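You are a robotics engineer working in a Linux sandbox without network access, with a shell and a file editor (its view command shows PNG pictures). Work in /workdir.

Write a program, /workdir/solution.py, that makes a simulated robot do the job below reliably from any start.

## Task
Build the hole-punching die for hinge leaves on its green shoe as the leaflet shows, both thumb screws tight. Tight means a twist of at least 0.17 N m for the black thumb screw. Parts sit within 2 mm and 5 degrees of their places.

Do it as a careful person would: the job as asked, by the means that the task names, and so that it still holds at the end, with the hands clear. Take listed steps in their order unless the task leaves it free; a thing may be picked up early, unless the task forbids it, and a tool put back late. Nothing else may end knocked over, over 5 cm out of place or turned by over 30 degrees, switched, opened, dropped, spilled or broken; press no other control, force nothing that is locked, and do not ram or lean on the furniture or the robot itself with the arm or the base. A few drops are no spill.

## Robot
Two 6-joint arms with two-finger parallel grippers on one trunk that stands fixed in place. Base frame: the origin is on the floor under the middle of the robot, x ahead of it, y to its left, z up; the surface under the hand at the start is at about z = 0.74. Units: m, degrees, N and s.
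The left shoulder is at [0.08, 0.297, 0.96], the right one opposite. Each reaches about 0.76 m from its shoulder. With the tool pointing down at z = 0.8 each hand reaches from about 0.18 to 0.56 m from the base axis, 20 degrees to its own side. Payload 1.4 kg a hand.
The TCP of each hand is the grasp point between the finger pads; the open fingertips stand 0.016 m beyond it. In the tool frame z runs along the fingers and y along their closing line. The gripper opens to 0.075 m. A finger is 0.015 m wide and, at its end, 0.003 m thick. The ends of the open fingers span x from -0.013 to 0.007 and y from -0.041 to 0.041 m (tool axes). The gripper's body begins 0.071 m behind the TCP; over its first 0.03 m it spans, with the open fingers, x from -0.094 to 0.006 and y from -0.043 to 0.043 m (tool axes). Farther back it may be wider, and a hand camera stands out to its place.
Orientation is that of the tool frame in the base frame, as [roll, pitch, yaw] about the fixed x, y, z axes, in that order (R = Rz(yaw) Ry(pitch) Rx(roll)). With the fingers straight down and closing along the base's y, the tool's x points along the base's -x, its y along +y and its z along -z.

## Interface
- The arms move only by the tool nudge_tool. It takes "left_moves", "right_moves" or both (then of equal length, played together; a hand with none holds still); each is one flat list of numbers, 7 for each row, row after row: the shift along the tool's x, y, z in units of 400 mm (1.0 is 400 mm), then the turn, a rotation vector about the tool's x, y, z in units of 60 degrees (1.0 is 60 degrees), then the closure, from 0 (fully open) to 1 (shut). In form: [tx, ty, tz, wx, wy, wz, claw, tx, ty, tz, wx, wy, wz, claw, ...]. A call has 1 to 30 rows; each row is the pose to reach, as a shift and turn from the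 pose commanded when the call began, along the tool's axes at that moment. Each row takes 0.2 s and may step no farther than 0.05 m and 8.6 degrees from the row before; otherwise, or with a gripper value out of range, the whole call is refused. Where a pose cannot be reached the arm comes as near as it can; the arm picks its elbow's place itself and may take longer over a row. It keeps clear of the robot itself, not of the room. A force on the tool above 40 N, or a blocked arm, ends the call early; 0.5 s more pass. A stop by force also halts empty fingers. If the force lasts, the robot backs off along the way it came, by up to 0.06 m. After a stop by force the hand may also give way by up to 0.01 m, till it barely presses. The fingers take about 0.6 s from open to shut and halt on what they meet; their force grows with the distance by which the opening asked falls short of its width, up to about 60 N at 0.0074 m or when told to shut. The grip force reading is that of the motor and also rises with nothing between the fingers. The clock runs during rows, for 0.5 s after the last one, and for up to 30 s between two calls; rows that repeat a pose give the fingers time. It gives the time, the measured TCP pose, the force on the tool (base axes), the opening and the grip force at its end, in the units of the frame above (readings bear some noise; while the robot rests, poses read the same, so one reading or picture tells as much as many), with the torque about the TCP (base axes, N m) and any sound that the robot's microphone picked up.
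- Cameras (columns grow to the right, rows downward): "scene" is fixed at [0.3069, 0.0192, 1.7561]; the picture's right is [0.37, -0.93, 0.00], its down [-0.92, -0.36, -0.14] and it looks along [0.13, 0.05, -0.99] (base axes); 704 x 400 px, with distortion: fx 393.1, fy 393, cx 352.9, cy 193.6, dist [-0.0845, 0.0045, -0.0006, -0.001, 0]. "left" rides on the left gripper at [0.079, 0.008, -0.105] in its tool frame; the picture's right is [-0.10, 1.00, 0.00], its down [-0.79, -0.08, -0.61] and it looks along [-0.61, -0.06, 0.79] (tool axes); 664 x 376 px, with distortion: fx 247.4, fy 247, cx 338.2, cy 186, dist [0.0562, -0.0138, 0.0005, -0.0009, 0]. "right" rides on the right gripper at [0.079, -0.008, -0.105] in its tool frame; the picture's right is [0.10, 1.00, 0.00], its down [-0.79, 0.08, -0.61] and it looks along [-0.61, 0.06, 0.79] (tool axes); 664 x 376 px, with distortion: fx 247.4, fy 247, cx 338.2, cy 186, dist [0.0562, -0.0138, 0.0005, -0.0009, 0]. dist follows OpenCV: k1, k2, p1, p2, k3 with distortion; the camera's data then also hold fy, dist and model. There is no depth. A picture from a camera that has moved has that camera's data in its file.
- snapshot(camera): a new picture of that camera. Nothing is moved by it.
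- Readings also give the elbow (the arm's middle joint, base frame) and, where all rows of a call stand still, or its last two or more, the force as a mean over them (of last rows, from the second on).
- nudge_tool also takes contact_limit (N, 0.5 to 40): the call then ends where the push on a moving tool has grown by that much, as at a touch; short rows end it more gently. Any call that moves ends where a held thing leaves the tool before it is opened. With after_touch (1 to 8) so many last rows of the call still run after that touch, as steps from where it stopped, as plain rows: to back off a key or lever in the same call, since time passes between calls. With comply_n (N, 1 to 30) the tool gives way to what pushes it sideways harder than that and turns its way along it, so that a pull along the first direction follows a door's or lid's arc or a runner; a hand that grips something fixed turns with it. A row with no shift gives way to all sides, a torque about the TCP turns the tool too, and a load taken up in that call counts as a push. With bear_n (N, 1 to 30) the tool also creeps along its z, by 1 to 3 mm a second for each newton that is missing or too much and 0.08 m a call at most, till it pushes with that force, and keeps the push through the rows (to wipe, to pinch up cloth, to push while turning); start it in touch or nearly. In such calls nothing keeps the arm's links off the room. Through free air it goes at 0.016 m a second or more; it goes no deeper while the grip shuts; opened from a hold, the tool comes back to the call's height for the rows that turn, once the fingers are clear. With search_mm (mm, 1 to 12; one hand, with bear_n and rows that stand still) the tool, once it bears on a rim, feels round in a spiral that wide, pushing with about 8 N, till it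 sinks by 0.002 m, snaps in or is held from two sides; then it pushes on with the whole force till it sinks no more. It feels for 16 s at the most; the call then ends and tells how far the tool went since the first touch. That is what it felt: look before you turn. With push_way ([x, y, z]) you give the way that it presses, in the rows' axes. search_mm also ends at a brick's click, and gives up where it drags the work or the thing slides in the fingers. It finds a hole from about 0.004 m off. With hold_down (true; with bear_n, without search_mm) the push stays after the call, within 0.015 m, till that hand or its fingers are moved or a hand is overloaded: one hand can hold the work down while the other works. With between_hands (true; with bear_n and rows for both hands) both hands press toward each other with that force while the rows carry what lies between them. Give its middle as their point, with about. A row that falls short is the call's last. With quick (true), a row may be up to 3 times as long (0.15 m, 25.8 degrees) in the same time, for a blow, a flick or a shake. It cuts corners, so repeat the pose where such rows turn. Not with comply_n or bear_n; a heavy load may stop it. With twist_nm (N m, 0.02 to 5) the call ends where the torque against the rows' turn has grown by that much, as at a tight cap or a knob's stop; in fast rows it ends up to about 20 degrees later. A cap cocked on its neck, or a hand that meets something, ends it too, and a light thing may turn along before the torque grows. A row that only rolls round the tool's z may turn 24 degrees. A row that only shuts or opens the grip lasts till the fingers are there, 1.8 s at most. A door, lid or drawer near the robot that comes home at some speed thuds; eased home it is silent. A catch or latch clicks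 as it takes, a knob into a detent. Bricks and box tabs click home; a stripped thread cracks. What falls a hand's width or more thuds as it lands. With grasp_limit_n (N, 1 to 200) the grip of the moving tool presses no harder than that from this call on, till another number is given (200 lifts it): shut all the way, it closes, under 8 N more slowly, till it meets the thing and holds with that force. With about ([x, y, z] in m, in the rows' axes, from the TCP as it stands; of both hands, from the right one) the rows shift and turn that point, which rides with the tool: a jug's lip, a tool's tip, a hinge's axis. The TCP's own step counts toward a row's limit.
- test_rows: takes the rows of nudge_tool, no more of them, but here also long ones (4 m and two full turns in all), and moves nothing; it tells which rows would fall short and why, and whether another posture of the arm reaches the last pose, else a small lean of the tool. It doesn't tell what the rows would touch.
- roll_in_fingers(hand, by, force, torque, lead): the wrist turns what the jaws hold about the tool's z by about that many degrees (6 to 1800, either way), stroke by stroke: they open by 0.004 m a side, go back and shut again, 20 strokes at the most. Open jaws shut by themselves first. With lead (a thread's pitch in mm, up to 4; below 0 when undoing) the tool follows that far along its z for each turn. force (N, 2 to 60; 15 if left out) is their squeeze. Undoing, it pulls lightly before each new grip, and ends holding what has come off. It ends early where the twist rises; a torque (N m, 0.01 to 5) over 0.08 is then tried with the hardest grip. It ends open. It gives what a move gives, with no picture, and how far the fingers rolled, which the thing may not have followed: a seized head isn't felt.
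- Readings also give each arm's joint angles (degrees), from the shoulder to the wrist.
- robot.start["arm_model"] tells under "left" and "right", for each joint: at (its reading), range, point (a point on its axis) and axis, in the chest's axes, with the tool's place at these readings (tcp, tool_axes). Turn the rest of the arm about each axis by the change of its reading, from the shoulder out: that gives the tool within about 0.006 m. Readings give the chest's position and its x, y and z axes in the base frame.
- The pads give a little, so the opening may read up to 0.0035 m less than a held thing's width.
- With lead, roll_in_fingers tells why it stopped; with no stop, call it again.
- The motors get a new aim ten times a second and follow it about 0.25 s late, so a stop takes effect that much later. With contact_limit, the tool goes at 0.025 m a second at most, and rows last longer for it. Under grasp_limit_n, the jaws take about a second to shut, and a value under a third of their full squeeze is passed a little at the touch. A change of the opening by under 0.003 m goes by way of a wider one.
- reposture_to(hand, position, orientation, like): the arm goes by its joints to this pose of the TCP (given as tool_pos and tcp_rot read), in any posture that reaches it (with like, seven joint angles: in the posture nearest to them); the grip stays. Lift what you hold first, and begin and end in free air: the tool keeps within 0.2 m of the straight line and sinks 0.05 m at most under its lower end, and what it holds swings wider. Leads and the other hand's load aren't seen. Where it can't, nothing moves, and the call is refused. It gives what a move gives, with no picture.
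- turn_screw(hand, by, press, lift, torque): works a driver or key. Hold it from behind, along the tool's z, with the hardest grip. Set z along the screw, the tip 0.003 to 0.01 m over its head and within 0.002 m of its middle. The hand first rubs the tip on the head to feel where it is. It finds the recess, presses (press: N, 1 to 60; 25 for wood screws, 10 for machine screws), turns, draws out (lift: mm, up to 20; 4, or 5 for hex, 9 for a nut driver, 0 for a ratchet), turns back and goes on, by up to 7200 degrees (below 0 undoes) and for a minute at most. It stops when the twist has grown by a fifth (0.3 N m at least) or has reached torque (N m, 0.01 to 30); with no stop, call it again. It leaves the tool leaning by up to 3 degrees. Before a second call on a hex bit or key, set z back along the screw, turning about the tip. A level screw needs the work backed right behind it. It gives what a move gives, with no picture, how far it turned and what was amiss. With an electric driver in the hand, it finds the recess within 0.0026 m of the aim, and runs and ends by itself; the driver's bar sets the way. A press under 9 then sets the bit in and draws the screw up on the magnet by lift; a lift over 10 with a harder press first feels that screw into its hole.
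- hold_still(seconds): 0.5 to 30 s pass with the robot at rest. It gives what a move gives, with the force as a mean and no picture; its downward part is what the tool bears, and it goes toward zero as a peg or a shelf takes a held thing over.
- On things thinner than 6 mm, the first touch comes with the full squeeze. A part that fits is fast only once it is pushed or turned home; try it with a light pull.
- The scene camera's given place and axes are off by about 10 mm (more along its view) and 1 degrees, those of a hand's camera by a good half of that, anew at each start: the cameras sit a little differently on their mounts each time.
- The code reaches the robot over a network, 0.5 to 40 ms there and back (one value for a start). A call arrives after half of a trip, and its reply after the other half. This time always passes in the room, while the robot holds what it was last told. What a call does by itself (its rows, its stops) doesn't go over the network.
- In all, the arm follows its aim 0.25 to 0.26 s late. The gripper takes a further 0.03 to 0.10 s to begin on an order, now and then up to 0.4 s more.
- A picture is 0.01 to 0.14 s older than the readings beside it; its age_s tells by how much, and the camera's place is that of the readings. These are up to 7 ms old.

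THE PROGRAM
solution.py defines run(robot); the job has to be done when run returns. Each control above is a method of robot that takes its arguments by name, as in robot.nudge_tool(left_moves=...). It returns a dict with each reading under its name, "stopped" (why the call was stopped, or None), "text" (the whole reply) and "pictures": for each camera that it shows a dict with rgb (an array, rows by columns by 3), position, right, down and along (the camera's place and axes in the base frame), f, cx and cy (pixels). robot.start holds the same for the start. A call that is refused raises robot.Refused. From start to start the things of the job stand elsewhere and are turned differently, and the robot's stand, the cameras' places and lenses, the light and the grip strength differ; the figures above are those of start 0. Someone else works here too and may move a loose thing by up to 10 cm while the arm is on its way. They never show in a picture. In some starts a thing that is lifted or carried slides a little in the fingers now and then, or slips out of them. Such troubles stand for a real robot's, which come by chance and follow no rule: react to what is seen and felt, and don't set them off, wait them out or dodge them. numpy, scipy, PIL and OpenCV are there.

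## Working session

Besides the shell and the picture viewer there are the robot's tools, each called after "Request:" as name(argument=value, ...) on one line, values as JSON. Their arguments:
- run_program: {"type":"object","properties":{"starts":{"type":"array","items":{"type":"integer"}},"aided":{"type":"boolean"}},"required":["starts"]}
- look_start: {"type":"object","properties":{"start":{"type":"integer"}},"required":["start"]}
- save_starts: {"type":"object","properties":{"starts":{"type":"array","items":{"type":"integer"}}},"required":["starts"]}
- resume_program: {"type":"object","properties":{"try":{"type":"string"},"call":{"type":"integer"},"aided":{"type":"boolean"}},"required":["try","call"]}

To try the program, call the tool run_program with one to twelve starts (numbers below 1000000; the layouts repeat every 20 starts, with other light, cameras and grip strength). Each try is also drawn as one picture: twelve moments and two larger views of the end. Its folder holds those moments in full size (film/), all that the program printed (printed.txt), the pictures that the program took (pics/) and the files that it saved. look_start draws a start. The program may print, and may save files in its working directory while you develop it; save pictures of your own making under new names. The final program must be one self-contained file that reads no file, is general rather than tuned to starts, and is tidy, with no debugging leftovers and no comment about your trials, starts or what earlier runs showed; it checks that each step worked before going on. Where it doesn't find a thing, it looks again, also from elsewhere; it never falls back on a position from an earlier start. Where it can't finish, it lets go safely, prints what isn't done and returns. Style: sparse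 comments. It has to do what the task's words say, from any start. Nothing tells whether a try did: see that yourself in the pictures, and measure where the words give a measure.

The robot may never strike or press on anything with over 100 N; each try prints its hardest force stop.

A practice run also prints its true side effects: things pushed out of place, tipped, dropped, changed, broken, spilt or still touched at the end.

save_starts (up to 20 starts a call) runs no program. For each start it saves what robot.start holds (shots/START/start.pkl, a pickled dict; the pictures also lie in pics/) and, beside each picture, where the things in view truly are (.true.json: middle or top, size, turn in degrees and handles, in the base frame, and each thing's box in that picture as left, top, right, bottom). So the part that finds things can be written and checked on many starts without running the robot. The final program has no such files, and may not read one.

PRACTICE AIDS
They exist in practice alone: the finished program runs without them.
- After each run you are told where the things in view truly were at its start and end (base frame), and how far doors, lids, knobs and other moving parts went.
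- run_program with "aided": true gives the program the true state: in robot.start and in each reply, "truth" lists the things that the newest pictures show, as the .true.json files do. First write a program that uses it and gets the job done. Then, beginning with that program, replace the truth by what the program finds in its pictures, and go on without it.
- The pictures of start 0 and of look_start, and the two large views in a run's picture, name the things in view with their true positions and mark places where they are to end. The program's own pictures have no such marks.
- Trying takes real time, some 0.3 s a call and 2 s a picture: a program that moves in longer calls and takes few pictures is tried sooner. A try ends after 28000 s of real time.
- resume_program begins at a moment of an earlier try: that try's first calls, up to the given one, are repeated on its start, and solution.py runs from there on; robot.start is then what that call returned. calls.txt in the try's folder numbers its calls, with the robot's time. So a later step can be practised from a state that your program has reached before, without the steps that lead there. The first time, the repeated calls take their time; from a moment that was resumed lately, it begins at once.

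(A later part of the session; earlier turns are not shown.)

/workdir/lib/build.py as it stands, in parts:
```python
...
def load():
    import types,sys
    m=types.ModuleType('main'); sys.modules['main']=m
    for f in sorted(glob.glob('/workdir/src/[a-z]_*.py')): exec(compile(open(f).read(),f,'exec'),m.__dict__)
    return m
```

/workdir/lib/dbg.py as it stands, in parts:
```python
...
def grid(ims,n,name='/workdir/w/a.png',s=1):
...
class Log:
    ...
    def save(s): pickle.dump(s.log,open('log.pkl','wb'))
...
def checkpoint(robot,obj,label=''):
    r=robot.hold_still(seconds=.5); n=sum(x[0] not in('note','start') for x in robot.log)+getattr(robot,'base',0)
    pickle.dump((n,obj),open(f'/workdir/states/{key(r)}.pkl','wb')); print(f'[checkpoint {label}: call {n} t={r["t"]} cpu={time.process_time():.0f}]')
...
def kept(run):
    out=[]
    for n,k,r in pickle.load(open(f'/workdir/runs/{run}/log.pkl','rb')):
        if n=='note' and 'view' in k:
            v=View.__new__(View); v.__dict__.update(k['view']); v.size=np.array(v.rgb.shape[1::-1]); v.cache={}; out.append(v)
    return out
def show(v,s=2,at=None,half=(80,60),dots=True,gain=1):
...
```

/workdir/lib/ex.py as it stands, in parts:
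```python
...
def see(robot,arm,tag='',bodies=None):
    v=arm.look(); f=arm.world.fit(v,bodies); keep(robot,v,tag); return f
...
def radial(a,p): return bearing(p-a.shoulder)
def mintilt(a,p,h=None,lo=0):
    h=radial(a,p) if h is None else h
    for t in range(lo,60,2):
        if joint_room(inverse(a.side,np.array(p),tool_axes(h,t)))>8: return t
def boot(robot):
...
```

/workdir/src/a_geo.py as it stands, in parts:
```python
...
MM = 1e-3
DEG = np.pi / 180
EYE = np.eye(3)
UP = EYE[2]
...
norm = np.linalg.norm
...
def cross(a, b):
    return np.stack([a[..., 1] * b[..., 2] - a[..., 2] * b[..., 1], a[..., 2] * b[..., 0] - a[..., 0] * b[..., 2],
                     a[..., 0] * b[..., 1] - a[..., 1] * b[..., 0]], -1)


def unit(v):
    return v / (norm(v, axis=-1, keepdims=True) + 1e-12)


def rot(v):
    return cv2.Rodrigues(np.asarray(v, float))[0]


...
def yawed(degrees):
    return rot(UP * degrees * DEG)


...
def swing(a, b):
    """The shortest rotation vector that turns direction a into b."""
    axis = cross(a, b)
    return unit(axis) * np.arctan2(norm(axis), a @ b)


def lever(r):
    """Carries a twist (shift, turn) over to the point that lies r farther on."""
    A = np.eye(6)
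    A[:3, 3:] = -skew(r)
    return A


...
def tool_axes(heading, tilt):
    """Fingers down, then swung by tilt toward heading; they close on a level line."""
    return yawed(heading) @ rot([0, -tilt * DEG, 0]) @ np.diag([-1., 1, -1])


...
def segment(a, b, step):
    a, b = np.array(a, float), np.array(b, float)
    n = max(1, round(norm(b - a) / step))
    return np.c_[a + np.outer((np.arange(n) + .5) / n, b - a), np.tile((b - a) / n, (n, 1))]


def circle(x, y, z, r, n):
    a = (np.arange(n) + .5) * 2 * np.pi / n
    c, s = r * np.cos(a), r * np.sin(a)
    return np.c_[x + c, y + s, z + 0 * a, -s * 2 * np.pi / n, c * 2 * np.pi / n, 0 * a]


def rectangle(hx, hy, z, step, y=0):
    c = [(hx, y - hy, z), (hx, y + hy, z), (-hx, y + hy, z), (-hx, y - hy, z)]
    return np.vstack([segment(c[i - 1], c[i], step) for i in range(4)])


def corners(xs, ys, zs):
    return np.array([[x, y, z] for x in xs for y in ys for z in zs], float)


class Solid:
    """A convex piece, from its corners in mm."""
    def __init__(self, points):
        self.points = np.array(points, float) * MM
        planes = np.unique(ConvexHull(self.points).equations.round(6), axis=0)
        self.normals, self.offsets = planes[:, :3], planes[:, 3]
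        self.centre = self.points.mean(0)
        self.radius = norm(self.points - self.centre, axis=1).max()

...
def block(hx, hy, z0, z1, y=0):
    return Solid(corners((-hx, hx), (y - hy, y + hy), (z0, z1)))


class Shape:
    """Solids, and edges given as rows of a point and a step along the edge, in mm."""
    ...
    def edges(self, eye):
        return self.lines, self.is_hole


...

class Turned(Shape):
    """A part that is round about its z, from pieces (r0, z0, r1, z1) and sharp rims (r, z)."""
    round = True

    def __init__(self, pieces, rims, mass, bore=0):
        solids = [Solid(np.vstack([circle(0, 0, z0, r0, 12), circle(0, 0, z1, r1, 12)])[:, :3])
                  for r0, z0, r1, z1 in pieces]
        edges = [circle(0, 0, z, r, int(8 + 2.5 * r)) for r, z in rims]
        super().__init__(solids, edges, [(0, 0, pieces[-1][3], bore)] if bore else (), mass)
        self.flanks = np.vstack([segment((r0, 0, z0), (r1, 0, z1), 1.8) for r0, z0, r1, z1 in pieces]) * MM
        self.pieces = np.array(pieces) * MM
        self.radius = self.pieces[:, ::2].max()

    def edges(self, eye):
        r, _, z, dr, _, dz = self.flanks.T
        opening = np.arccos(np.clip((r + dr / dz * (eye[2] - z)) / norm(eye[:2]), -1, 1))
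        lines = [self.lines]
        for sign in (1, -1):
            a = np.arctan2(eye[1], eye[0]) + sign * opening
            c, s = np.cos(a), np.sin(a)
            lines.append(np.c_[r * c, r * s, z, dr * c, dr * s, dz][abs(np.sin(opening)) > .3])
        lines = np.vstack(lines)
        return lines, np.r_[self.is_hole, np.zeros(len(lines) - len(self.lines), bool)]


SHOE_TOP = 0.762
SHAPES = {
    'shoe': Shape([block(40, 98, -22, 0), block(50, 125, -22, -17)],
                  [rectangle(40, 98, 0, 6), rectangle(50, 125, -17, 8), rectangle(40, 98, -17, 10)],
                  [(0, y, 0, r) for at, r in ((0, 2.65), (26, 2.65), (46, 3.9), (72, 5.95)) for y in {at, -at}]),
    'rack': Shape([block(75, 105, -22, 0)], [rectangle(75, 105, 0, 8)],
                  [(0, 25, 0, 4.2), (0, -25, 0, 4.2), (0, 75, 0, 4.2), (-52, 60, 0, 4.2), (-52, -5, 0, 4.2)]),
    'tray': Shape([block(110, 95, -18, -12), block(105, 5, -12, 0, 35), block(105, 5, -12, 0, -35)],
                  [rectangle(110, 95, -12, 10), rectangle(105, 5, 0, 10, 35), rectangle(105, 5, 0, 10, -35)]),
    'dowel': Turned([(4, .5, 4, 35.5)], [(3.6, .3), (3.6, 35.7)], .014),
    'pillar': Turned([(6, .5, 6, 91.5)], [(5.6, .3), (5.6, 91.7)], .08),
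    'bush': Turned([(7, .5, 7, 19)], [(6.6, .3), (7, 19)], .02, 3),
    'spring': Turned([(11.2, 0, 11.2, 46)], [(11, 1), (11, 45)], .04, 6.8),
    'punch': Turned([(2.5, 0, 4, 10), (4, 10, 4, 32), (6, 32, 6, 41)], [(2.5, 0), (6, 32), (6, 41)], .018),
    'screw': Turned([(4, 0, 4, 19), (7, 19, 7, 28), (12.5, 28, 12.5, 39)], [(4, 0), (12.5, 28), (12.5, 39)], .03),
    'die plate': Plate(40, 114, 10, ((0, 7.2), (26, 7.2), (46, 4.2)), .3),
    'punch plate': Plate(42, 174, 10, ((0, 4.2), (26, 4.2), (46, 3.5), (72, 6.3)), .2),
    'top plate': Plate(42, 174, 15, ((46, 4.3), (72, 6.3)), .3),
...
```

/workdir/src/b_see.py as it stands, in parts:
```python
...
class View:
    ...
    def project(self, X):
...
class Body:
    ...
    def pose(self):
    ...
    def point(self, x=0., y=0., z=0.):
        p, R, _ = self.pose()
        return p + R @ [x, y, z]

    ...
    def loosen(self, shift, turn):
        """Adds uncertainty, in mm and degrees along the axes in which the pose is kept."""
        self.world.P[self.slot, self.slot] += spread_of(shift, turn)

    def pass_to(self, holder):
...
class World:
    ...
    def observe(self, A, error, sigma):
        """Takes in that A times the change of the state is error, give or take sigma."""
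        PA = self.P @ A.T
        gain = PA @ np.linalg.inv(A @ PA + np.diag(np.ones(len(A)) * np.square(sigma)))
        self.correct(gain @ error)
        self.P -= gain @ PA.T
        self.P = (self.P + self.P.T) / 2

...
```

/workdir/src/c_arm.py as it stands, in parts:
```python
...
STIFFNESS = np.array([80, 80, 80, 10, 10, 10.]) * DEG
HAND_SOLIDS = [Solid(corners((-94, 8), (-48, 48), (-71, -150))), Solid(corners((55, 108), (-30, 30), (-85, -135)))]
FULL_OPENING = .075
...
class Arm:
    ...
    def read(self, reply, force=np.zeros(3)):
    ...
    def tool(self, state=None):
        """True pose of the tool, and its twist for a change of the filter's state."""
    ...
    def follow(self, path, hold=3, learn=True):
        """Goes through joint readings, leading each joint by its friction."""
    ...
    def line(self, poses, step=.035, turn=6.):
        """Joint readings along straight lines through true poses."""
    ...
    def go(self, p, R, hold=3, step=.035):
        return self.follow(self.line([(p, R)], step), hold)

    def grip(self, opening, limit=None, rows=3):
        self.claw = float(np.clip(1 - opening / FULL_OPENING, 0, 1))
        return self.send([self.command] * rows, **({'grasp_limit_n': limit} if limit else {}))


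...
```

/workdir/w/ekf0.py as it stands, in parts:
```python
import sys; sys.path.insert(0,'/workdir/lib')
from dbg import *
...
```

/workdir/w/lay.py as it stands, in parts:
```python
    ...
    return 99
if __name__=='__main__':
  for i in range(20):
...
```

View /workdir/w/a.png

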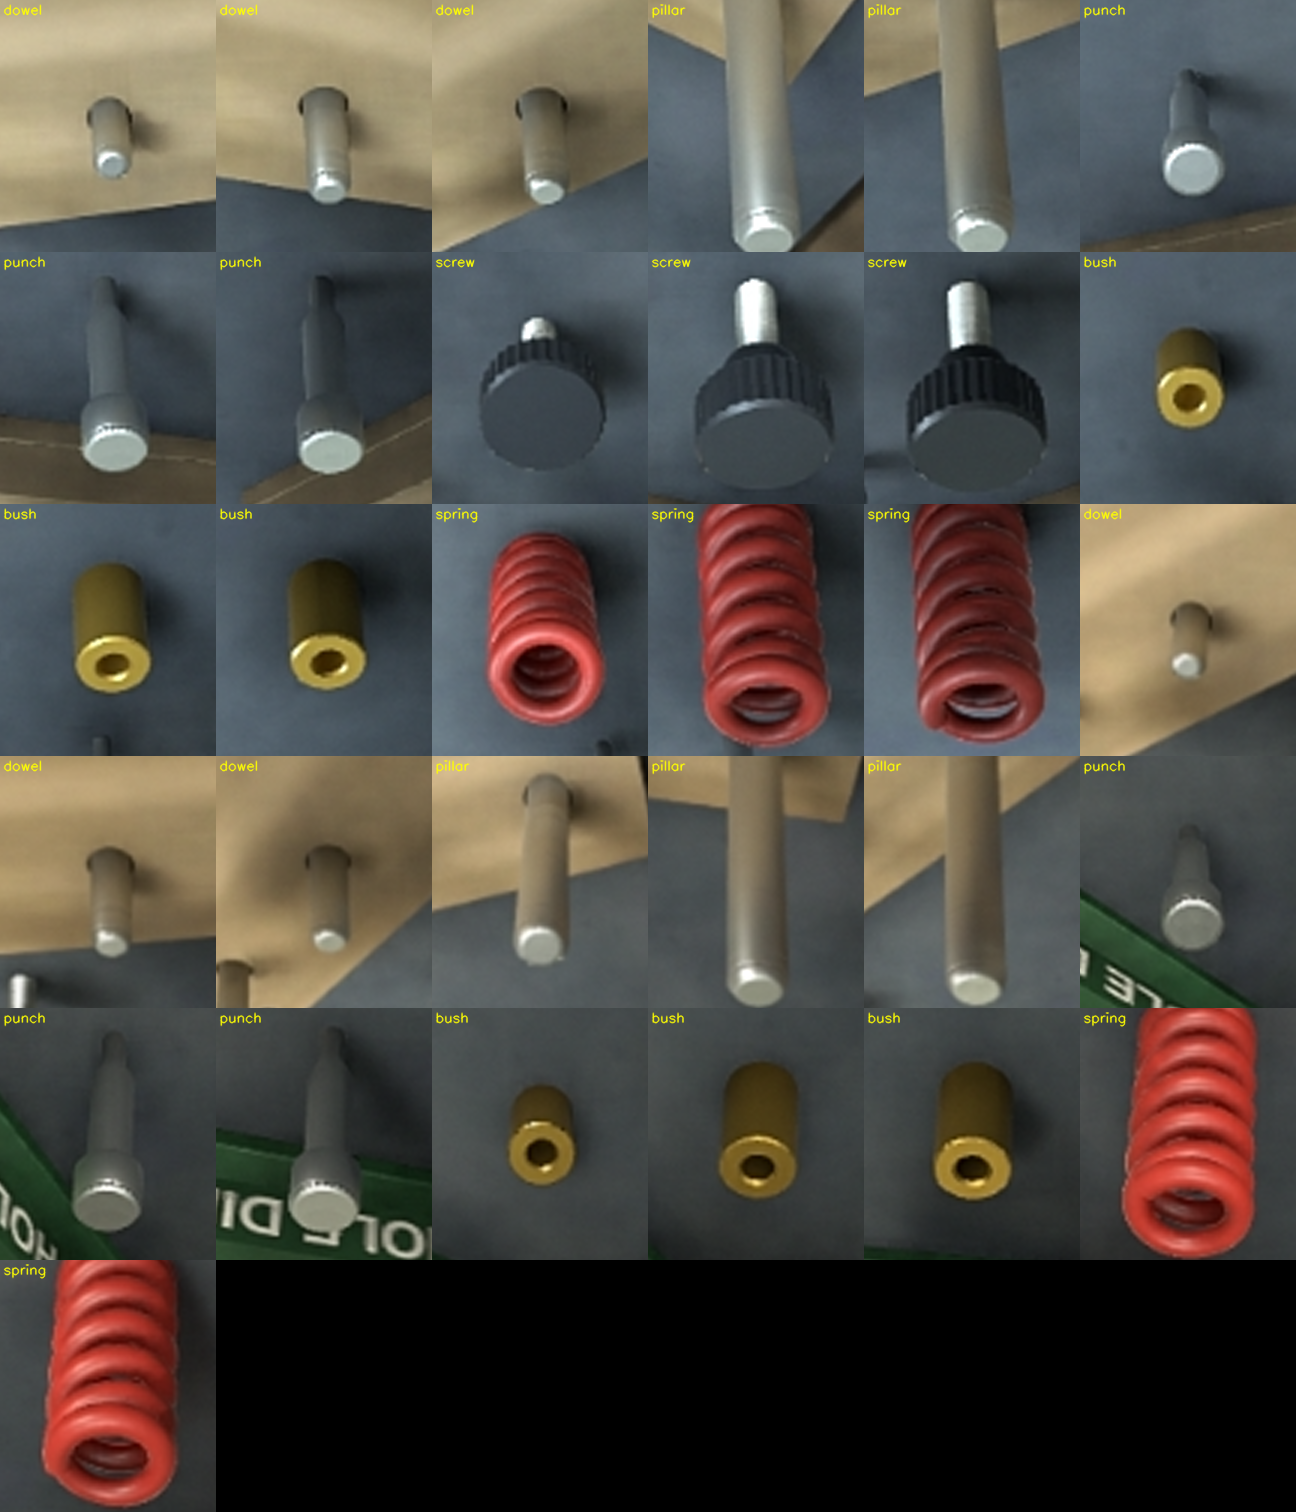

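```bash
cd /workdir; cat > w/prof.py <<'E'
import sys; sys.path.insert(0,'/workdir/lib')
from dbg import *
def side_view(v,b,z0,z1,half=16,k=8,model=True):
    kind,p,R=b; e=(v.p-p)@R; u=unit(np.array([-e[1],e[0],0]))
    Z,U=np.meshgrid(np.arange(z1,z0,-1/k),np.arange(-half,half,1/k),indexing='ij')
    X=p+(U[...,None]*u+Z[...,None]*UP)*MM@R.T; im=cv2.remap(v.rgb,v.project(X).astype(np.float32),None,cv2.INTER_CUBIC).astype(float)
    lo,hi=np.percentile(im,[1,92]); im=np.ascontiguousarray(np.clip((im-lo)/(hi-lo)*220,0,255).astype(np.uint8))
    if model:
        L,_=SHAPES[kind].edges(e); Y=L[:,:3]; n=np.cross(u,UP); t=-(e@n)/((Y-e)@n); Y=e+(Y-e)*t[:,None]
        for y in Y: cv2.circle(im,(int((y@u/MM+half)*k),int((z1-y[2]/MM)*k)),1,(255,0,255),-1)
    for z in range(int(z0)//5*5+5,int(z1),5): cv2.putText(im,'-%d'%z,(0,int((z1-z)*k)+3),0,.35,(255,255,0))
    return im
if __name__=='__main__':
  ims=[]
  for run in sys.argv[1].split(','):
    V=kept(run)
    for kind in sys.argv[2].split(','):
      for v in [v for v in V if v.tag==kind][int(sys.argv[3]):]:
        tp=v.tool[0]; b=min([b for b in v.bodies if b[0]==v.tag],key=lambda b:norm((b[1]-tp)[:2])); h=SHAPES[kind].height/MM
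        ims.append(side_view(v,b,max(-8,h-50),h+12))
  grid(ims,5)
E
python3 w/prof.py 008_start0 dowel,pillar,punch,screw,bush,spring 1; python3 - <<'E'
import sys; sys.path.insert(0,'lib')
from dbg import *
ims=[]
for run in ('008_start0','008_start6'):
  V=[v for v in kept(run) if v.tag=='hand']
  O=[k['other'] for n,k,r in pickle.load(open(f'runs/{run}/log.pkl','rb')) if n=='note' and 'other' in k]
  for v,(p,R) in zip(V,O):
    im=show(v,1,dots=False,gain=1.6)
    for s in HAND_SOLIDS:
        P=v.project(s.points@R.T+p)
        for i in range(8):
            for j in (1,2,4):
                if not i&j: cv2.line(im,tuple(P[i].astype(int)),tuple(P[i|j].astype(int)),(255,0,255),1)
    ims.append(im)
grid(ims,2,'w/b.png')
E
```

```text
(no output)
```

View /workdir/w/a.png

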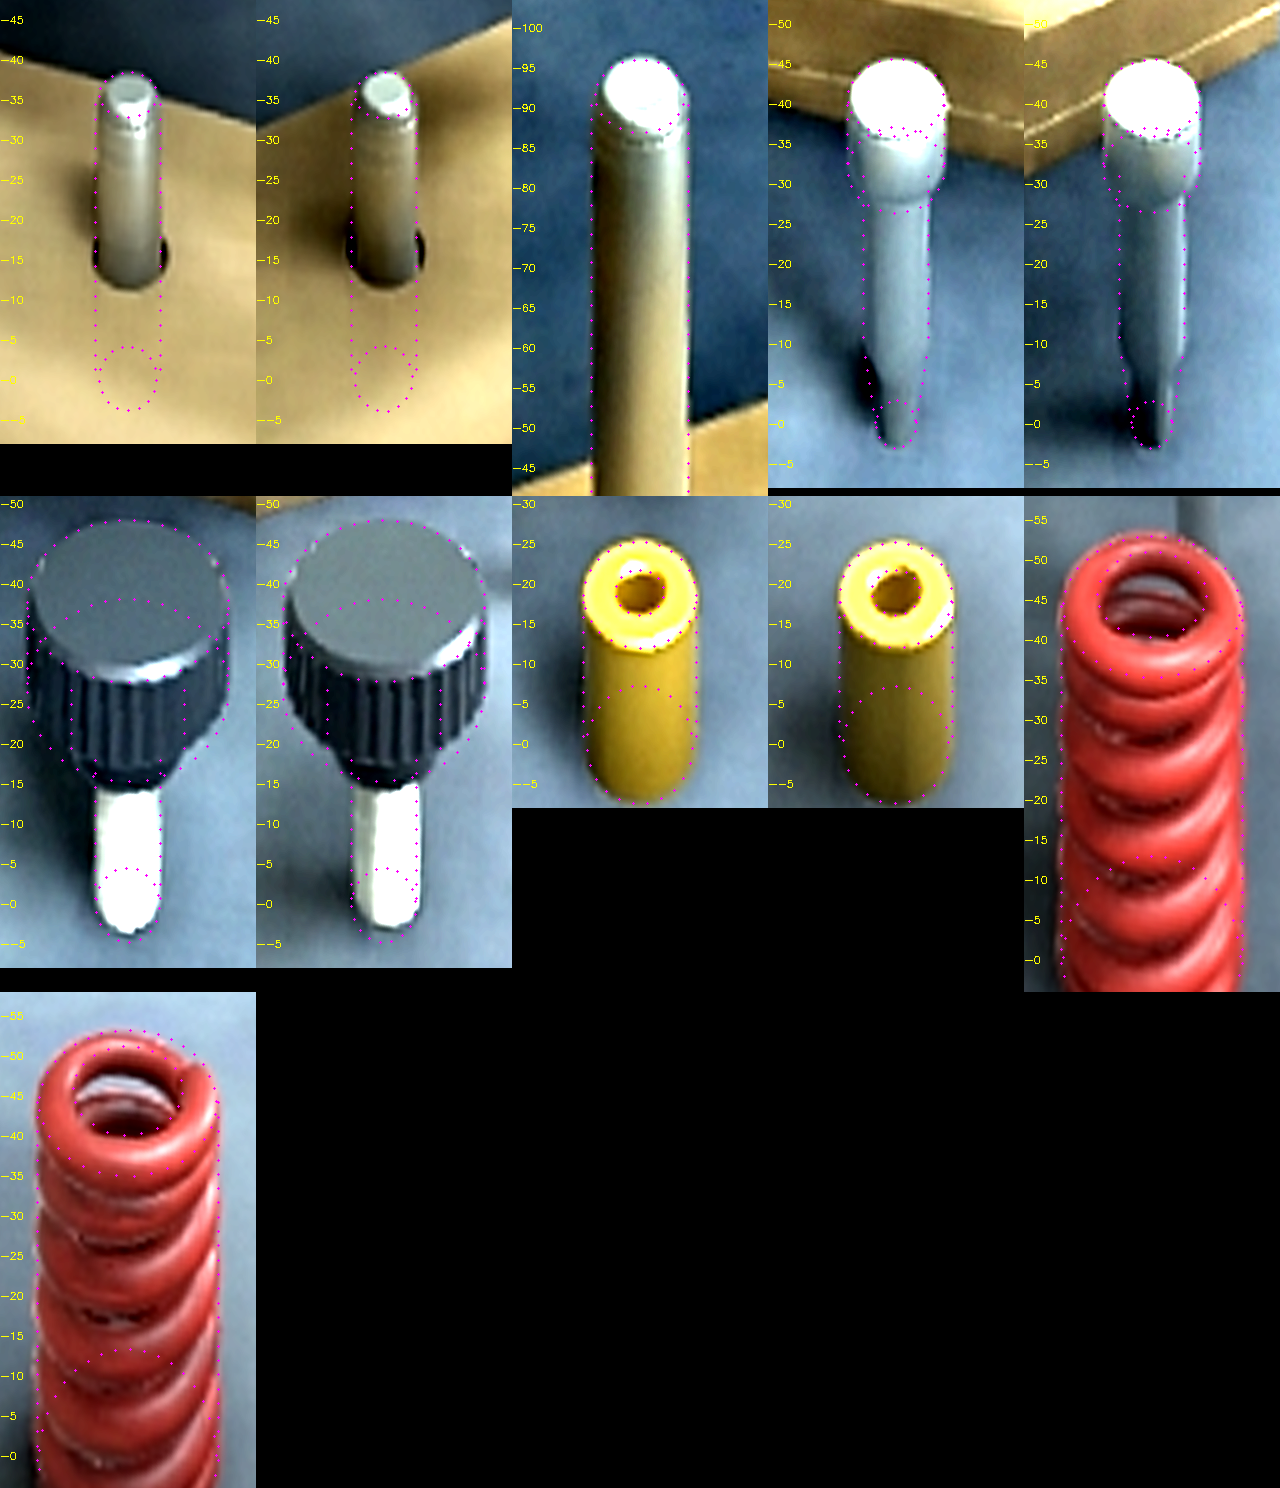

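View /workdir/w/b.png

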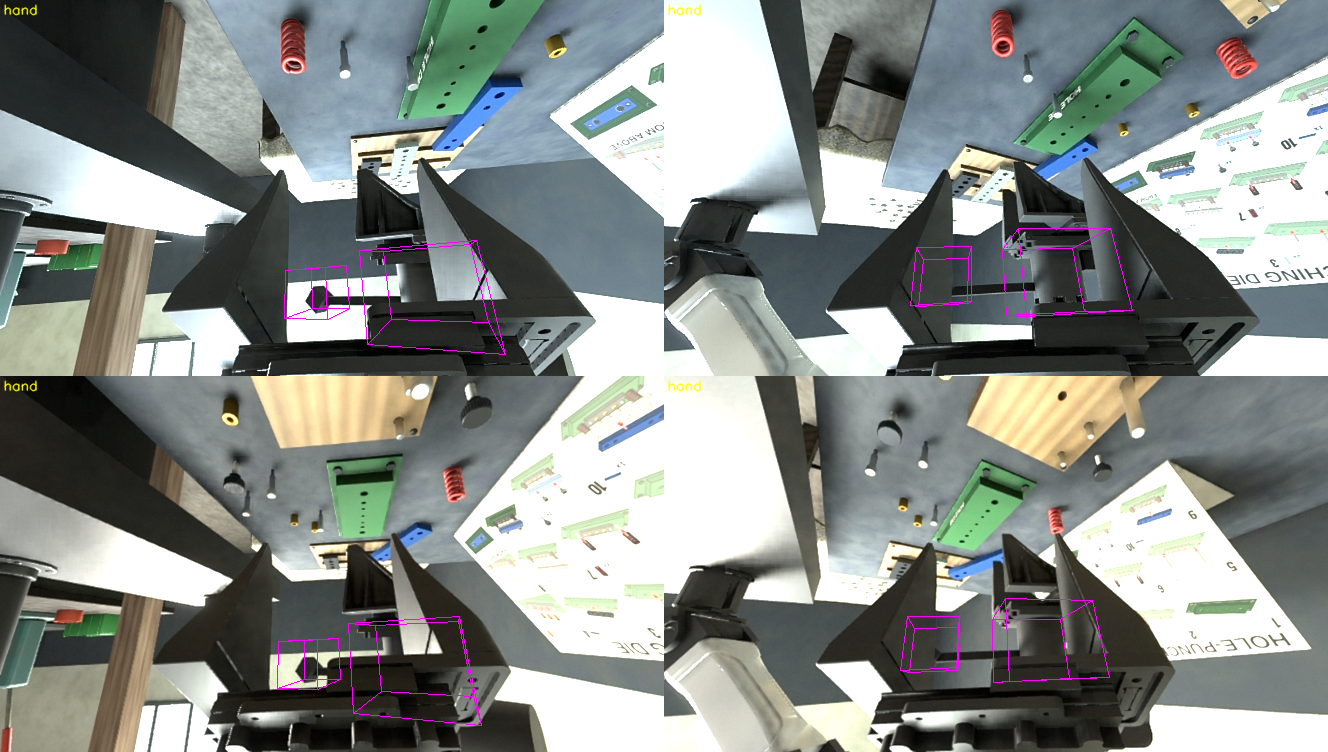

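```bash
cd /workdir
python3 - <<'E'
import re
f='/workdir/src/a_geo.py'; s=open(f).read()
a=s.index("    'rack': Shape("); b=s.index("    'die plate': Plate")
s=s[:a]+"""    'rack': Shape([block(75, 105, -22, 0)], [rectangle(75, 105, 0, 8)],
                  [(0, 25, 0, 4.8), (0, -25, 0, 4.8), (0, 75, 0, 4.8), (-52, 60, 0, 4.8), (-52, -5, 0, 4.8),
                   (50, -58, 0, 5), (50, -13, 0, 5), (50, 37, 0, 7), (50, 97, 0, 7)][:5]),
    'tray': Shape([block(110, 95, -18, -12), block(105, 5, -12, 0, 35), block(105, 5, -12, 0, -35)],
                  [rectangle(110, 95, -12, 10), rectangle(105, 5, 0, 10, 35), rectangle(105, 5, 0, 10, -35)]),
    'dowel': Turned([(2.4, 0, 4, 1.6), (4, 1.6, 4, 34.4), (4, 34.4, 2.4, 36)], [], .014),
    'pillar': Turned([(4.3, 0, 6, 1.7), (6, 1.7, 6, 90.3), (6, 90.3, 4.3, 92)], [], .08),
    'bush': Turned([(6.3, 0, 7, .7), (7, .7, 7, 19)], [19], .02, 3),
    'spring': Turned([(10, .4, 11.3, 2.4), (11.3, 2.4, 11.3, 43.4), (11.3, 43.4, 10, 45.4)], [], .04),
    'punch': Turned([(2.5, 0, 2.5, 6), (2.5, 6, 4, 9.5), (4, 9.5, 4, 33), (6, 33, 6, 40.4), (6, 40.4, 5.4, 41)], [41], .018),
    'screw': Turned([(3, 0, 4, 1.2), (4, 1.2, 4, 20), (7, 20, 7, 29), (12.3, 29, 12.3, 38), (12.3, 38, 11.4, 39)], [20], .03),
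"""+s[b:]
a=s.index("class Turned"); b=s.index("SHOE_TOP")
s=s[:a]+'''class Turned(Shape):
    """A part that is round about its z, from pieces (r0, z0, r1, z1) and the heights of its crisp rims."""
    round = True

    def __init__(self, pieces, crisp, mass, bore=0):
        profile = np.array([(0, pieces[0][1])] + [p for piece in pieces for p in (piece[:2], piece[2:])] + [(0, pieces[-1][3])])
        profile = profile[np.r_[True, norm(np.diff(profile, axis=0), axis=1) > 0]]
        faces = unit(np.diff(profile, axis=0))[:, ::-1] * [1, -1]
        rims, sides = [], []
        for (r, z), before, after in zip(profile[1:-1], faces[:-1], faces[1:]):
            if before[0] * after[1] - before[1] * after[0] > 0:
                rims.append(circle(0, 0, z, r, int(8 + 2.5 * r)))
                sides += [np.r_[before, after, z in crisp]] * len(rims[-1])
        groups = np.split(np.array(pieces), [i + 1 for i in range(len(pieces) - 1) if pieces[i + 1][0] > pieces[i][2]])
        solids = [Solid(np.vstack([circle(0, 0, z, r, 12)[:, :3] for r, z in group.reshape(-1, 2)])) for group in groups]
        super().__init__(solids, rims, [(0, 0, pieces[-1][3], bore)] if bore else (), mass)
        self.sides = np.array(sides + [(0, 1, 0, 1, 1)] * (len(self.lines) - len(sides)))
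        self.flanks = np.vstack([segment((r0, 0, z0), (r1, 0, z1), 1.8) for r0, z0, r1, z1 in pieces]) * MM
        self.pieces = np.array(pieces) * MM
        self.radius = self.pieces[:, ::2].max()

    def edges(self, eye):
        sight = eye - self.lines[:, :3]
        sight = np.c_[(sight[:, :2] * unit(self.lines[:, :2])).sum(1), sight[:, 2]]
        first, second = ((sight * self.sides[:, k:k + 2]).sum(1) > 0 for k in (0, 2))
        shown = (first != second) | first & (self.sides[:, 4] > 0)
        lines = [self.lines[shown]]
        r, _, z, dr, _, dz = self.flanks.T
        opening = np.arccos(np.clip((r + dr / dz * (eye[2] - z)) / norm(eye[:2]), -1, 1))
        for sign in (1, -1):
            a = np.arctan2(eye[1], eye[0]) + sign * opening
            c, s = np.cos(a), np.sin(a)
            lines.append(np.c_[r * c, r * s, z, dr * c, dr * s, dz][abs(np.sin(opening)) > .3])
        lines = np.vstack(lines)
        return lines, np.r_[self.is_hole[shown], np.zeros(len(lines) - shown.sum(), bool)]


'''+s[b:]
s=s.replace("planes = np.unique(ConvexHull(self.points).equations.round(6), axis=0)","planes = np.unique(ConvexHull(self.points).equations.round(5), axis=0)")
open(f,'w').write(s)
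f='/workdir/src/c_arm.py'; s=open(f).read()
s=s.replace("Solid(corners((55, 108), (-30, 30), (-85, -135)))]","Solid(corners((66, 100), (-26, 26), (-95, -126))),\n               Solid(corners((8, 70), (-16, 16), (-103, -121)))]")
s=s.replace("corners((-94, 8), (-48, 48), (-71, -150))","corners((-94, 8), (-48, 48), (-69, -150))")
open(f,'w').write(s)
E
cat >> lib/ex.py <<'E'
def pin(body,z,point,axes,sigma):
    """measurement: body-frame point z lies at world point along given axes"""
    p,R,A=body.pose(); r=R[:,2]*z; axes=np.atleast_2d(axes)
    body.world.observe(axes@(lever(r)@A)[:3],axes@(point-p-r),sigma)
def inhand(b):
    P=b.world.P[b.slot,b.slot]; return 'foot %s axis %s sd %s'%((b.p*1000).round(1),np.degrees(np.arctan2(-b.R[:2,2],-b.R[2,2])).round(1),np.r_[np.sqrt(np.diag(P))[:3]*1000,np.sqrt(np.diag(P))[3:5]/DEG].round(2))
def grasp(robot,a,b,h,t,g,width,limit=40,tip=(-.001,0,.008)):
    Rt=tool_axes(h,t); at=lambda:b.point(z=g)-Rt@tip
    a.claw=1-(width+.014)/.075
    a.follow(a.line([(np.r_[at()[:2],max(.89,at()[2]+.06)],Rt),(at()+UP*(b.shape.height-g+.02),Rt)]))
    print(' fit',see(robot,a,'pre').get(b)); a.go(at(),Rt,step=.012); print(' fit',see(robot,a,'at').get(b),(a.tool()[0]-at())*1000)
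    if norm(a.tool()[0]-at())>1.2*MM: a.go(at(),Rt,4); print('  ',(a.tool()[0]-at())*1000)
    a.grip(0,limit,3); print(' opening',a.state.opening,robot.log[-1][2][a.name+'_grasp_force'])
    b.pass_to(a); a.held=b; b.loosen([.4,2,.3],[4,1,1])
    A=np.zeros((2,len(a.world.P))); r=b.R[:,2]*g; A[0,b.slot]=lever(r)[1]; A[1,b.slot]=np.r_[0,0,0,cross(b.R[:,2],EYE[1])]
    a.world.observe(A,-np.array([(b.p+r)[1],b.R[1,2]]),[.15*MM,.3*DEG]); print(' ',inhand(b))
def carry_pose(a,b,foot,h):
    """tool pose that has the held part upright with its foot there, heading h"""
    R0=tool_axes(h,20); Rt=rot(swing(R0@b.R[:,2],UP))@R0
    return foot-Rt@b.p,Rt
def observer(a,target,h,dist=.2,elev=35):
    Rt=tool_axes(h,25); d=yawed(h)@[np.cos(elev*DEG),0,-np.sin(elev*DEG)]
    return target-d*dist-Rt@a.mount[0],Rt
E
cat > solution.py <<'E'
import sys; sys.path.insert(0,'/workdir/lib')
from ex import *
def run(robot):
    robot=Log(robot)
    try: main(robot)
    except Exception: traceback.print_exc(file=sys.stdout)
    robot.save()
def main(robot):
    w=boot(robot); L,R=w.arms; shoe=w.bodies[0]
    b=min(w.all('dowel'),key=lambda b:b.p[1]); hole=shoe.point(0,.046,0)
    t=max(15,mintilt(L,hole+UP*.02),mintilt(L,b.p+UP*.03))
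    grasp(robot,L,b,0,t,.030,.008)
    p,Rt,_=L.tool(); L.go(p+UP*.03,Rt,step=.008); print(see(robot,L,'lift').get(b),inhand(b))
    h=radial(L,hole)
    R.go(*observer(R,hole+UP*.01,65,.21,42))
    L.follow(L.line([carry_pose(L,b,hole+UP*.03,h),carry_pose(L,b,hole+UP*.006,h)]))
    for a in (L,R,L,R): print(a.name,see(robot,a,'hover').get(b),inhand(b),(b.point()-hole)*1000)
    checkpoint(robot,w,'hover')
    for d in ((0,0),(1,0),(0,1.5),(-1.5,0),(2,0),(0,-2.5),(-3,0)):
        aim=hole+np.r_[d,0]*MM; print('--- offset',d)
        for i in range(3):
            L.go(*carry_pose(L,b,aim+UP*.002,h),4); 
            if i==0: see(robot,L,'hover'); see(robot,R,'hover')
            e=b.point()-aim; print('   hover',e*1000)
            if norm(e[:2])<.4*MM: break
        for z in (-.003,-.010):
            L.go(*carry_pose(L,b,aim+UP*z,h),4,step=.003) if 0 else L.follow(L.line([carry_pose(L,b,aim+UP*z,h)],.003),4,False)
            e=b.point()-hole; b.loosen(.3,.7); see(robot,L,'in'); see(robot,R,'in'); print('  z',z,'read',e*1000,'seen',(b.point()-hole)*1000,'F',L.felt,inhand(b))
        L.follow(L.line([carry_pose(L,b,hole+UP*.004,h)],.004),3,False); b.loosen(.3,.7)
    L.follow(L.line([carry_pose(L,b,hole+UP*.002,h)],.004)); L.follow(L.line([carry_pose(L,b,hole-UP*.03,h)],.003),4,False); print((b.point()-hole)*1000,L.felt)
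    L.grip(.025); p,Rt,_=L.tool(); L.go(p+UP*.04,Rt); see(robot,L,'end')
    print([t for t in robot.truth if t['name']=='dowel'])
E
```

```text
(no output)
```

Request:
run_program(starts=[0,13], aided=true)

```text
start 0: the program ran to its end; ended at 166 s after 126 calls; force stops 0; side effects: none; picture: runs/009_start0/film.png
truly, at the start (base frame, m): guide pillar middle [0.535, 0.38, 0.794], turned -90.0 degrees; dowel middle [0.535, 0.27, 0.766], turned -90.0 degrees; red die spring middle [0.327, 0.079, 0.763], turned 47.0 degrees; guide pillar middle [0.535, 0.32, 0.794], turned -90.0 degrees; dowel middle [0.535, 0.225, 0.766], turned -90.0 degrees; red die spring middle [0.594, 0.181, 0.763], turned 21.0 degrees; black die plate middle [0.416, -0.271, 0.763], turned -92.0 degrees; gold die bush middle [0.325, 0.253, 0.749], turned 68.0 degrees; hole punch middle [0.37, 0.261, 0.76], turned 102.0 degrees; gold die bush middle [0.606, 0.023, 0.749], turned 16.0 degrees; hole punch middle [0.449, 0.025, 0.76], turned -137.0 degrees; gold die bush middle [0.666, 0.104, 0.749], turned -34.0 degrees; hole punch middle [0.375, 0.056, 0.76], turned 165.0 degrees; silver punch plate middle [0.485, -0.247, 0.763], turned -86.0 degrees; blue top plate middle [0.57, -0.114, 0.754], turned -99.0 degrees; black thumb screw middle [0.338, 0.311, 0.759], turned 18.0 degrees
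truly, at the end (base frame, m): guide pillar middle [0.535, 0.38, 0.794], turned -90.0 degrees; dowel middle [0.535, 0.27, 0.766], turned -90.0 degrees; red die spring middle [0.327, 0.079, 0.763], turned 47.0 degrees; guide pillar middle [0.535, 0.32, 0.794], turned -90.0 degrees; dowel middle [0.561, 0.13, 0.758], turned -107.0 degrees; red die spring middle [0.594, 0.181, 0.763], turned 21.0 degrees; black die plate middle [0.416, -0.271, 0.763], turned -92.0 degrees; gold die bush middle [0.325, 0.253, 0.749], turned 68.0 degrees; hole punch middle [0.37, 0.261, 0.76], turned 102.0 degrees; gold die bush middle [0.606, 0.023, 0.749], turned 16.0 degrees; hole punch middle [0.449, 0.025, 0.76], turned -137.0 degrees; gold die bush middle [0.666, 0.104, 0.749], turned -34.0 degrees; hole punch middle [0.375, 0.056, 0.76], turned 165.0 degrees; silver punch plate middle [0.485, -0.247, 0.763], turned -86.0 degrees; blue top plate middle [0.57, -0.114, 0.754], turned -99.0 degrees; black thumb screw middle [0.338, 0.311, 0.759], turned 18.0 degrees
 [0.27 0.18 0.34 0.76 0.67]
--- offset (0, 1.5)
   hover [20.589 55.007 -9.071]
   hover [26.943 46.236 20.005]
   hover [22.891 44.359 17.138]
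  z -0.003 read [35.333 47.715 21.227] seen [36.097 47.726 21.639] F [-2.6  1.4  0.4] foot [ 9.2 -0.1 38.3] axis [15.5 -0. ] sd [0.26 0.18 0.32 0.83 0.64]
  z -0.01 read [34.254 51.651  0.993] seen [34.116 51.095  1.245] F [-1.8  1.8  2.5] foot [ 9.3 -0.1 38.2] axis [15.5 -0.1] sd [0.26 0.18 0.32 0.87 0.66]
--- offset (-1.5, 0)
   hover [36.419 55.125 -0.088]
   hover [35.807 52.235  0.264]
   hover [31.543 51.367  0.316]
  z -0.003 read [25.604 54.167 -2.8  ] seen [26.287 55.646 -2.518] F [-4.8  4.7 -0.2] foot [ 9.4 -0.1 38.1] axis [15.5 -0.3] sd [0.26 0.19 0.34 0.92 0.69]
  z -0.01 read [ 21.478  56.621 -16.802] seen [ 21.524  56.252 -16.283] F [-4.2  3.4  0. ] foot [ 9.3 -0.  38.1] axis [15.6 -0.3] sd [0.31 0.19 0.42 0.89 0.7 ]
--- offset (2, 0)
   hover [26.922 58.755 -1.618]
   hover [33.886 46.012 27.217]
   hover [31.158 45.5   22.26 ]
  z -0.003 read [30.865 47.243  9.4  ] seen [31.335 48.321  9.199] F [-0.5  1.   0.7] foot [ 9.3 -0.1 38.4] axis [15.9 -0. ] sd [0.26 0.19 0.32 0.94 0.65]
  z -0.01 read [25.7   54.795 -3.799] seen [25.987 55.708 -3.647] F [-5.1  4.7 -0.1] foot [ 9.4 -0.1 38.3] axis [15.9 -0.3] sd [0.26 0.19 0.34 1.01 0.7 ]
--- offset (0, -2.5)
   hover [ 16.175  60.239 -16.646]
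   hover [ 16.11   60.698 -16.608]
   hover [ 15.635  62.797 -16.454]
  z -0.003 read [  8.64   64.337 -11.692] seen [  8.542  64.617 -12.16 ] F [-1.4  0.9 -1.6] foot [ 9.2 -0.1 38.2] axis [15.6 -0.1] sd [0.28 0.18 0.37 0.99 0.73]
  z -0.01 read [ 18.796  58.977 -12.176] seen [ 18.782  59.094 -12.007] F [-4.6  2.3 -0.4] foot [ 9.2 -0.1 38.2] axis [15.5 -0.1] sd [0.27 0.18 0.35 1.01 0.68]
--- offset (-3, 0)
   hover [ 13.221  56.116 -11.876]
   hover [  6.971  59.705 -10.102]
   hover [22.602 52.77  10.248]
  z -0.003 read [33.744 54.271 13.758] seen [33.486 54.022 13.222] F [-2.1  0.8  0.1] foot [ 9.2 -0.1 38.3] axis [15.6 -0.1] sd [0.26 0.19 0.32 1.05 0.64]
  z -0.01 read [37.801 51.794  1.345] seen [37.942 51.957  1.365] F [0.  0.6 1.4] foot [ 9.2 -0.1 38.4] axis [15.7 -0. ] sd [0.25 0.18 0.31 1.06 0.62]
[ 53.869  58.328 -11.327] [-3.2  0.3 -1.2]
[{'name': 'dowel', 'centre': [0.535, 0.27, 0.766], 'size': [0.008, 0.008, 0.036], 'yaw': -90.0, 'tilt': 0, 'foot_top_z': [0.748, 0.784]}, {'name': 'dowel', 'centre': [0.561, 0.13, 0.758], 'size': [0.008, 0.008, 0.036], 'yaw': -107.0, 'tilt': 0, 'foot_top_z': [0.74, 0.776]}]

start 13: the program ran to its end; ended at 185 s after 126 calls; force stops 0; side effects: none; picture: runs/009_start13/film.png
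truly, at the start (base frame, m): guide pillar middle [0.435, 0.38, 0.794], turned -90.0 degrees; dowel middle [0.435, 0.27, 0.766], turned -90.0 degrees; red die spring middle [0.299, 0.13, 0.763], turned -79.0 degrees; guide pillar middle [0.435, 0.32, 0.794], turned -90.0 degrees; dowel middle [0.435, 0.225, 0.766], turned -90.0 degrees; red die spring middle [0.513, 0.145, 0.763], turned -136.0 degrees; black die plate middle [0.316, -0.246, 0.763], turned -89.0 degrees; gold die bush middle [0.61, 0.2, 0.749], turned -109.0 degrees; hole punch middle [0.465, 0.297, 0.76], turned 100.0 degrees; gold die bush middle [0.465, -0.124, 0.749], turned -48.0 degrees; hole punch middle [0.226, 0.144, 0.76], turned 29.0 degrees; gold die bush middle [0.235, -0.21, 0.749], turned -113.0 degrees; hole punch middle [0.348, 0.177, 0.76], turned 112.0 degrees; silver punch plate middle [0.451, -0.252, 0.763], turned -87.0 degrees; blue top plate middle [0.284, -0.064, 0.75], turned 42.0 degrees; black thumb screw middle [0.258, 0.184, 0.759], turned -103.0 degrees
truly, at the end (base frame, m): guide pillar middle [0.435, 0.38, 0.794], turned -90.0 degrees; dowel middle [0.435, 0.27, 0.766], turned -90.0 degrees; red die spring middle [0.299, 0.13, 0.763], turned -79.0 degrees; guide pillar middle [0.435, 0.32, 0.794], turned -90.0 degrees; dowel middle [0.48, 0.145, 0.744], turned -24.0 degrees; red die spring middle [0.513, 0.145, 0.763], turned -136.0 degrees; black die plate middle [0.316, -0.246, 0.763], turned -89.0 degrees; gold die bush middle [0.61, 0.2, 0.749], turned -109.0 degrees; hole punch middle [0.465, 0.297, 0.76], turned 100.0 degrees; gold die bush middle [0.465, -0.124, 0.749], turned -48.0 degrees; hole punch middle [0.226, 0.144, 0.76], turned 29.0 degrees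; gold die bush middle [0.235, -0.21, 0.749], turned -113.0 degrees; hole punch middle [0.348, 0.177, 0.76], turned 112.0 degrees; silver punch plate middle [0.451, -0.252, 0.763], turned -87.0 degrees; blue top plate middle [0.284, -0.064, 0.75], turned 42.0 degrees; black thumb screw middle [0.258, 0.184, 0.759], turned -103.0 degrees
 sd [0.27 0.21 0.39 0.95 0.83]
--- offset (0, 1.5)
   hover [34.844 53.517 12.776]
   hover [25.187 52.974  6.303]
   hover [28.134 54.02   6.113]
  z -0.003 read [33.611 56.715 -4.527] seen [33.143 56.224 -4.713] F [-2.8  3.2  0. ] foot [ 7.1  0.  36.6] axis [15.2 -0.2] sd [0.28 0.22 0.39 0.93 0.77]
  z -0.01 read [ 40.412  61.633 -11.965] seen [ 40.975  62.399 -11.496] F [-4.2  3.3  7.4] foot [ 7.1 -0.  36.5] axis [15.1  0.2] sd [0.31 0.23 0.41 0.98 0.86]
--- offset (-1.5, 0)
   hover [38.453 56.405 -9.902]
   hover [35.381 55.411 -1.535]
   hover [36.558 45.949  9.241]
  z -0.003 read [37.181 45.764 12.359] seen [37.206 46.005 12.189] F [-1.9  1.6 -0.2] foot [ 7.1  0.  36.4] axis [15.   0.1] sd [0.28 0.21 0.36 0.97 0.79]
  z -0.01 read [33.437 55.209 -8.748] seen [33.93  56.17  -8.862] F [-0.7  1.9  0.6] foot [ 7.2  0.1 36.4] axis [14.9  0. ] sd [0.28 0.23 0.39 0.98 0.75]
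--- offset (2, 0)
   hover [44.078 49.335 15.857]
   hover [32.199 59.217  9.427]
   hover [ 15.323  63.537 -11.993]
  z -0.003 read [29.718 55.271 -9.288] seen [29.648 56.022 -9.581] F [-0.1  1.2 -2. ] foot [ 7.2 -0.2 36.3] axis [14.8 -0.3] sd [0.27 0.22 0.37 0.99 0.7 ]
  z -0.01 read [ 46.545  46.294 -12.174] seen [ 46.176  45.609 -12.259] F [-2.9  0.6  0.5] foot [ 7.2 -0.4 36.3] axis [14.8 -0.6] sd [0.31 0.25 0.4  1.04 0.84]
--- offset (0, -2.5)
   hover [56.437 55.398  8.828]
   hover [51.212 56.345 10.027]
   hover [42.332 57.484 -1.461]
  z -0.003 read [27.247 55.141 -6.957] seen [28.177 56.146 -6.811] F [ 2.4  1.  -1. ] foot [ 7.4 -0.1 36.3] axis [15.3 -0.4] sd [0.27 0.22 0.39 1.05 0.75]
  z -0.01 read [ 32.173  55.942 -13.516] seen [ 31.931  56.124 -13.842] F [-3.1  2.2  1.1] foot [ 7.3 -0.1 36.3] axis [15.  -0.4] sd [0.32 0.21 0.46 1.08 0.79]
--- offset (-3, 0)
   hover [35.531 56.521 10.033]
   hover [18.875 57.539  2.743]
   hover [18.173 57.806 -2.431]
  z -0.003 read [ 35.732  74.795 -15.332] seen [ 36.259  76.203 -15.235] F [-2.7  6.5  1.6] foot [ 7.6  0.  35.8] axis [14.8  0.1] sd [0.29 0.2  0.39 1.13 0.84]
  z -0.01 read [50.115 64.086 -2.601] seen [47.243 64.102 -3.479] F [ 4.  -1.2 -0.9] foot [ 7.4 -0.2 35.8] axis [14.4 -0.2] sd [0.33 0.21 0.46 1.1  0.8 ]
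[ 66.133  56.789 -20.721] [ 2.7 -1.7 -1.5]
[{'name': 'dowel', 'centre': [0.435, 0.27, 0.766], 'size': [0.008, 0.008, 0.036], 'yaw': -90.0, 'tilt': 0, 'foot_top_z': [0.748, 0.784]}, {'name': 'dowel', 'centre': [0.48, 0.145, 0.744], 'size': [0.008, 0.008, 0.036], 'yaw': -24.0, 'tilt': 90, 'foot_top_z': [0.74, 0.748]}]
```

```bash
cd /workdir; head -36 runs/009_start0/printed.txt | tail -26 | cut -c1-200; python3 - <<'E'
import sys; sys.path.insert(0,'lib')
from dbg import *
log=pickle.load(open('runs/009_start0/log.pkl','rb'))
for n,k,r in log:
    if n=='nudge_tool' and (r['stopped'] or not r['text'].startswith('t:')): print(r['t'],r['stopped'],r['text'][:300].split('\nt:')[0])
E
```

```text
[checkpoint survey: call 21 t=32.6 cpu=4]
 fit 0.6894103039213646
 fit 0.7731879076471814 [-1.189  1.418 -1.903]
   [1.689 0.96  1.508]
 opening 0.0066 50.1
  foot [ 9.1 -0.  38.1] axis [15.1 -0. ] sd [0.77 0.22 0.56 0.44 1.03]
0.6651340853402445 foot [ 9.   0.  38.3] axis [15.3  0. ] sd [0.37 0.15 0.49 0.41 0.72]
left 0.7460205045217115 foot [ 9.1 -0.  38.3] axis [15.2  0. ] sd [0.33 0.14 0.48 0.4  0.62] [10.594 50.957 29.136]
right 0.6030306536444477 foot [ 9.3 -0.  38. ] axis [15.3  0. ] sd [0.26 0.14 0.32 0.4  0.56] [10.335 51.037 29.261]
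left 0.7341476498444559 foot [ 9.2 -0.  38.1] axis [15.3  0. ] sd [0.25 0.13 0.31 0.39 0.5 ] [10.269 51.135 29.014]
right 0.6481724557032971 foot [ 9.2 -0.  38.2] axis [15.4 -0. ] sd [0.23 0.13 0.28 0.39 0.48] [10.266 51.134 28.977]
[checkpoint hover: call 36 t=52.1 cpu=5]
--- offset (0, 0)
   hover [ 7.036 49.895 23.05 ]
   hover [11.467 49.175 18.639]
   hover [11.423 49.545 10.194]
  z -0.003 read [ 8.239 55.619 -6.335] seen [ 9.178 56.892 -6.315] F [-4.4  1.9 -0.1] foot [ 9.2 -0.1 38.2] axis [15.6 -0.1] sd [0.26 0.18 0.33 0.62 0.6 ]
  z -0.01 read [ 11.035  78.973 -17.82 ] seen [ 11.439  79.715 -17.473] F [-4.1  4.8  2.2] foot [ 9.5 -0.  37.7] axis [15.4 -0.1] sd [0.27 0.18 0.35 0.66 0.63]
--- offset (1, 0)
   hover [  7.026  58.949 -13.449]
   hover [  9.532  56.667 -10.324]
   hover [18.908 56.54  -2.675]
  z -0.003 read [28.22  50.471  1.049] seen [28.797 51.654  1.495] F [-6.1  2.2  0.2] foot [ 9.5 -0.1 37.8] axis [15.4 -0. ] sd [0.27 0.18 0.34 0.73 0.66]
  z -0.01 read [ 34.633  73.536 -16.685] seen [ 35.264  75.098 -16.362] F [-3.1  4.2  3.4] foot [ 9.6 -0.1 37.9] axis [15.6 -0.1] sd [0.27 0.18 0.34 0.76 0.67]
--- offset (0, 1.5)
   hover [20.589 55.007 -9.071]
```

```bash
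cd /workdir; sed -n 30,40p runs/009_start0/calls.txt | cut -c1-220; python3 - <<'E'
import sys; sys.path.insert(0,'lib')
from dbg import *
log=[x for x in pickle.load(open('runs/009_start0/log.pkl','rb')) if x[0]!='note']
print(log[31][2]['text']); print([k for k in log[31][2]])
V=[v for v in kept('009_start0') if v.tag=='hover']
grid([show(v,1) for v in V[:2]],2)
E
```

```text
30 48.8 s nudge_tool
31 50.1 s nudge_tool
32 50.1 s snapshot
33 50.4 s snapshot
34 50.8 s snapshot
35 50.9 s snapshot
36 52.1 s hold_still
37 53.0 s nudge_tool
38 53.1 s snapshot
39 53.2 s snapshot
40 54.3 s nudge_tool
t: 50.1
left_tool_pos: [0.5141, 0.1181, 0.8308]
left_tcp_rot: [-179.8, 17.2, 160.5]
left_wrist_force: [-6.3, 2.0, -1.3]
left_torque: [0.0, -0.04, 0.05]
left_grip_width: 0.0066
left_grasp_force: 51.1
left_joint angles: [21.8, 48.0, 0.0, 70.4, 44.5, 90.5, 2.2]
left_elbow: [0.2612, 0.2194, 1.1359]
left hand out of reach, approached as far as the arm can: row 4 (row 4: the arm would meet the other arm; short by 0.023 m and 4.0 degrees)
right_tool_pos: [0.4813, 0.0399, 0.8572]
right_tcp_rot: [178.8, 27.0, -117.3]
right_wrist_force: [-1.5, -1.2, 0.1]
right_torque: [0.0, -0.02, -0.04]
right_grip_width: 0.075
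right_grasp_force: 0.0
right_joint angles: [36.9, 52.3, 0.0, 57.9, 45.6, 77.5, -23.4]
right_elbow: [0.2431, -0.1621, 1.1202]
left joints allow a turn about the tool's z of: [0.0, -120.0]
chest position: [0.0001, 0.0, 0.96]
chest axes: [[1.0, 0.0, 0.0], [0.0, 1.0, 0.0], [0.0, 0.0, 1.0]]
['stopped', 'text', 't', 'left_tool_pos', 'left_tcp_rot', 'left_wrist_force', 'left_torque', 'left_grip_width', 'left_grasp_force', 'left_joint angles', 'left_elbow', 'left hand out of reach, approached as far as the arm can', 'right_tool_pos', 'right_tcp_rot', 'right_wrist_force', 'right_torque', 'right_grip_width', 'right_grasp_force', 'right_joint angles', 'right_elbow', "left joints allow a turn about the tool's z of", 'chest position', 'chest axes', 'truth', 'pictures']
```

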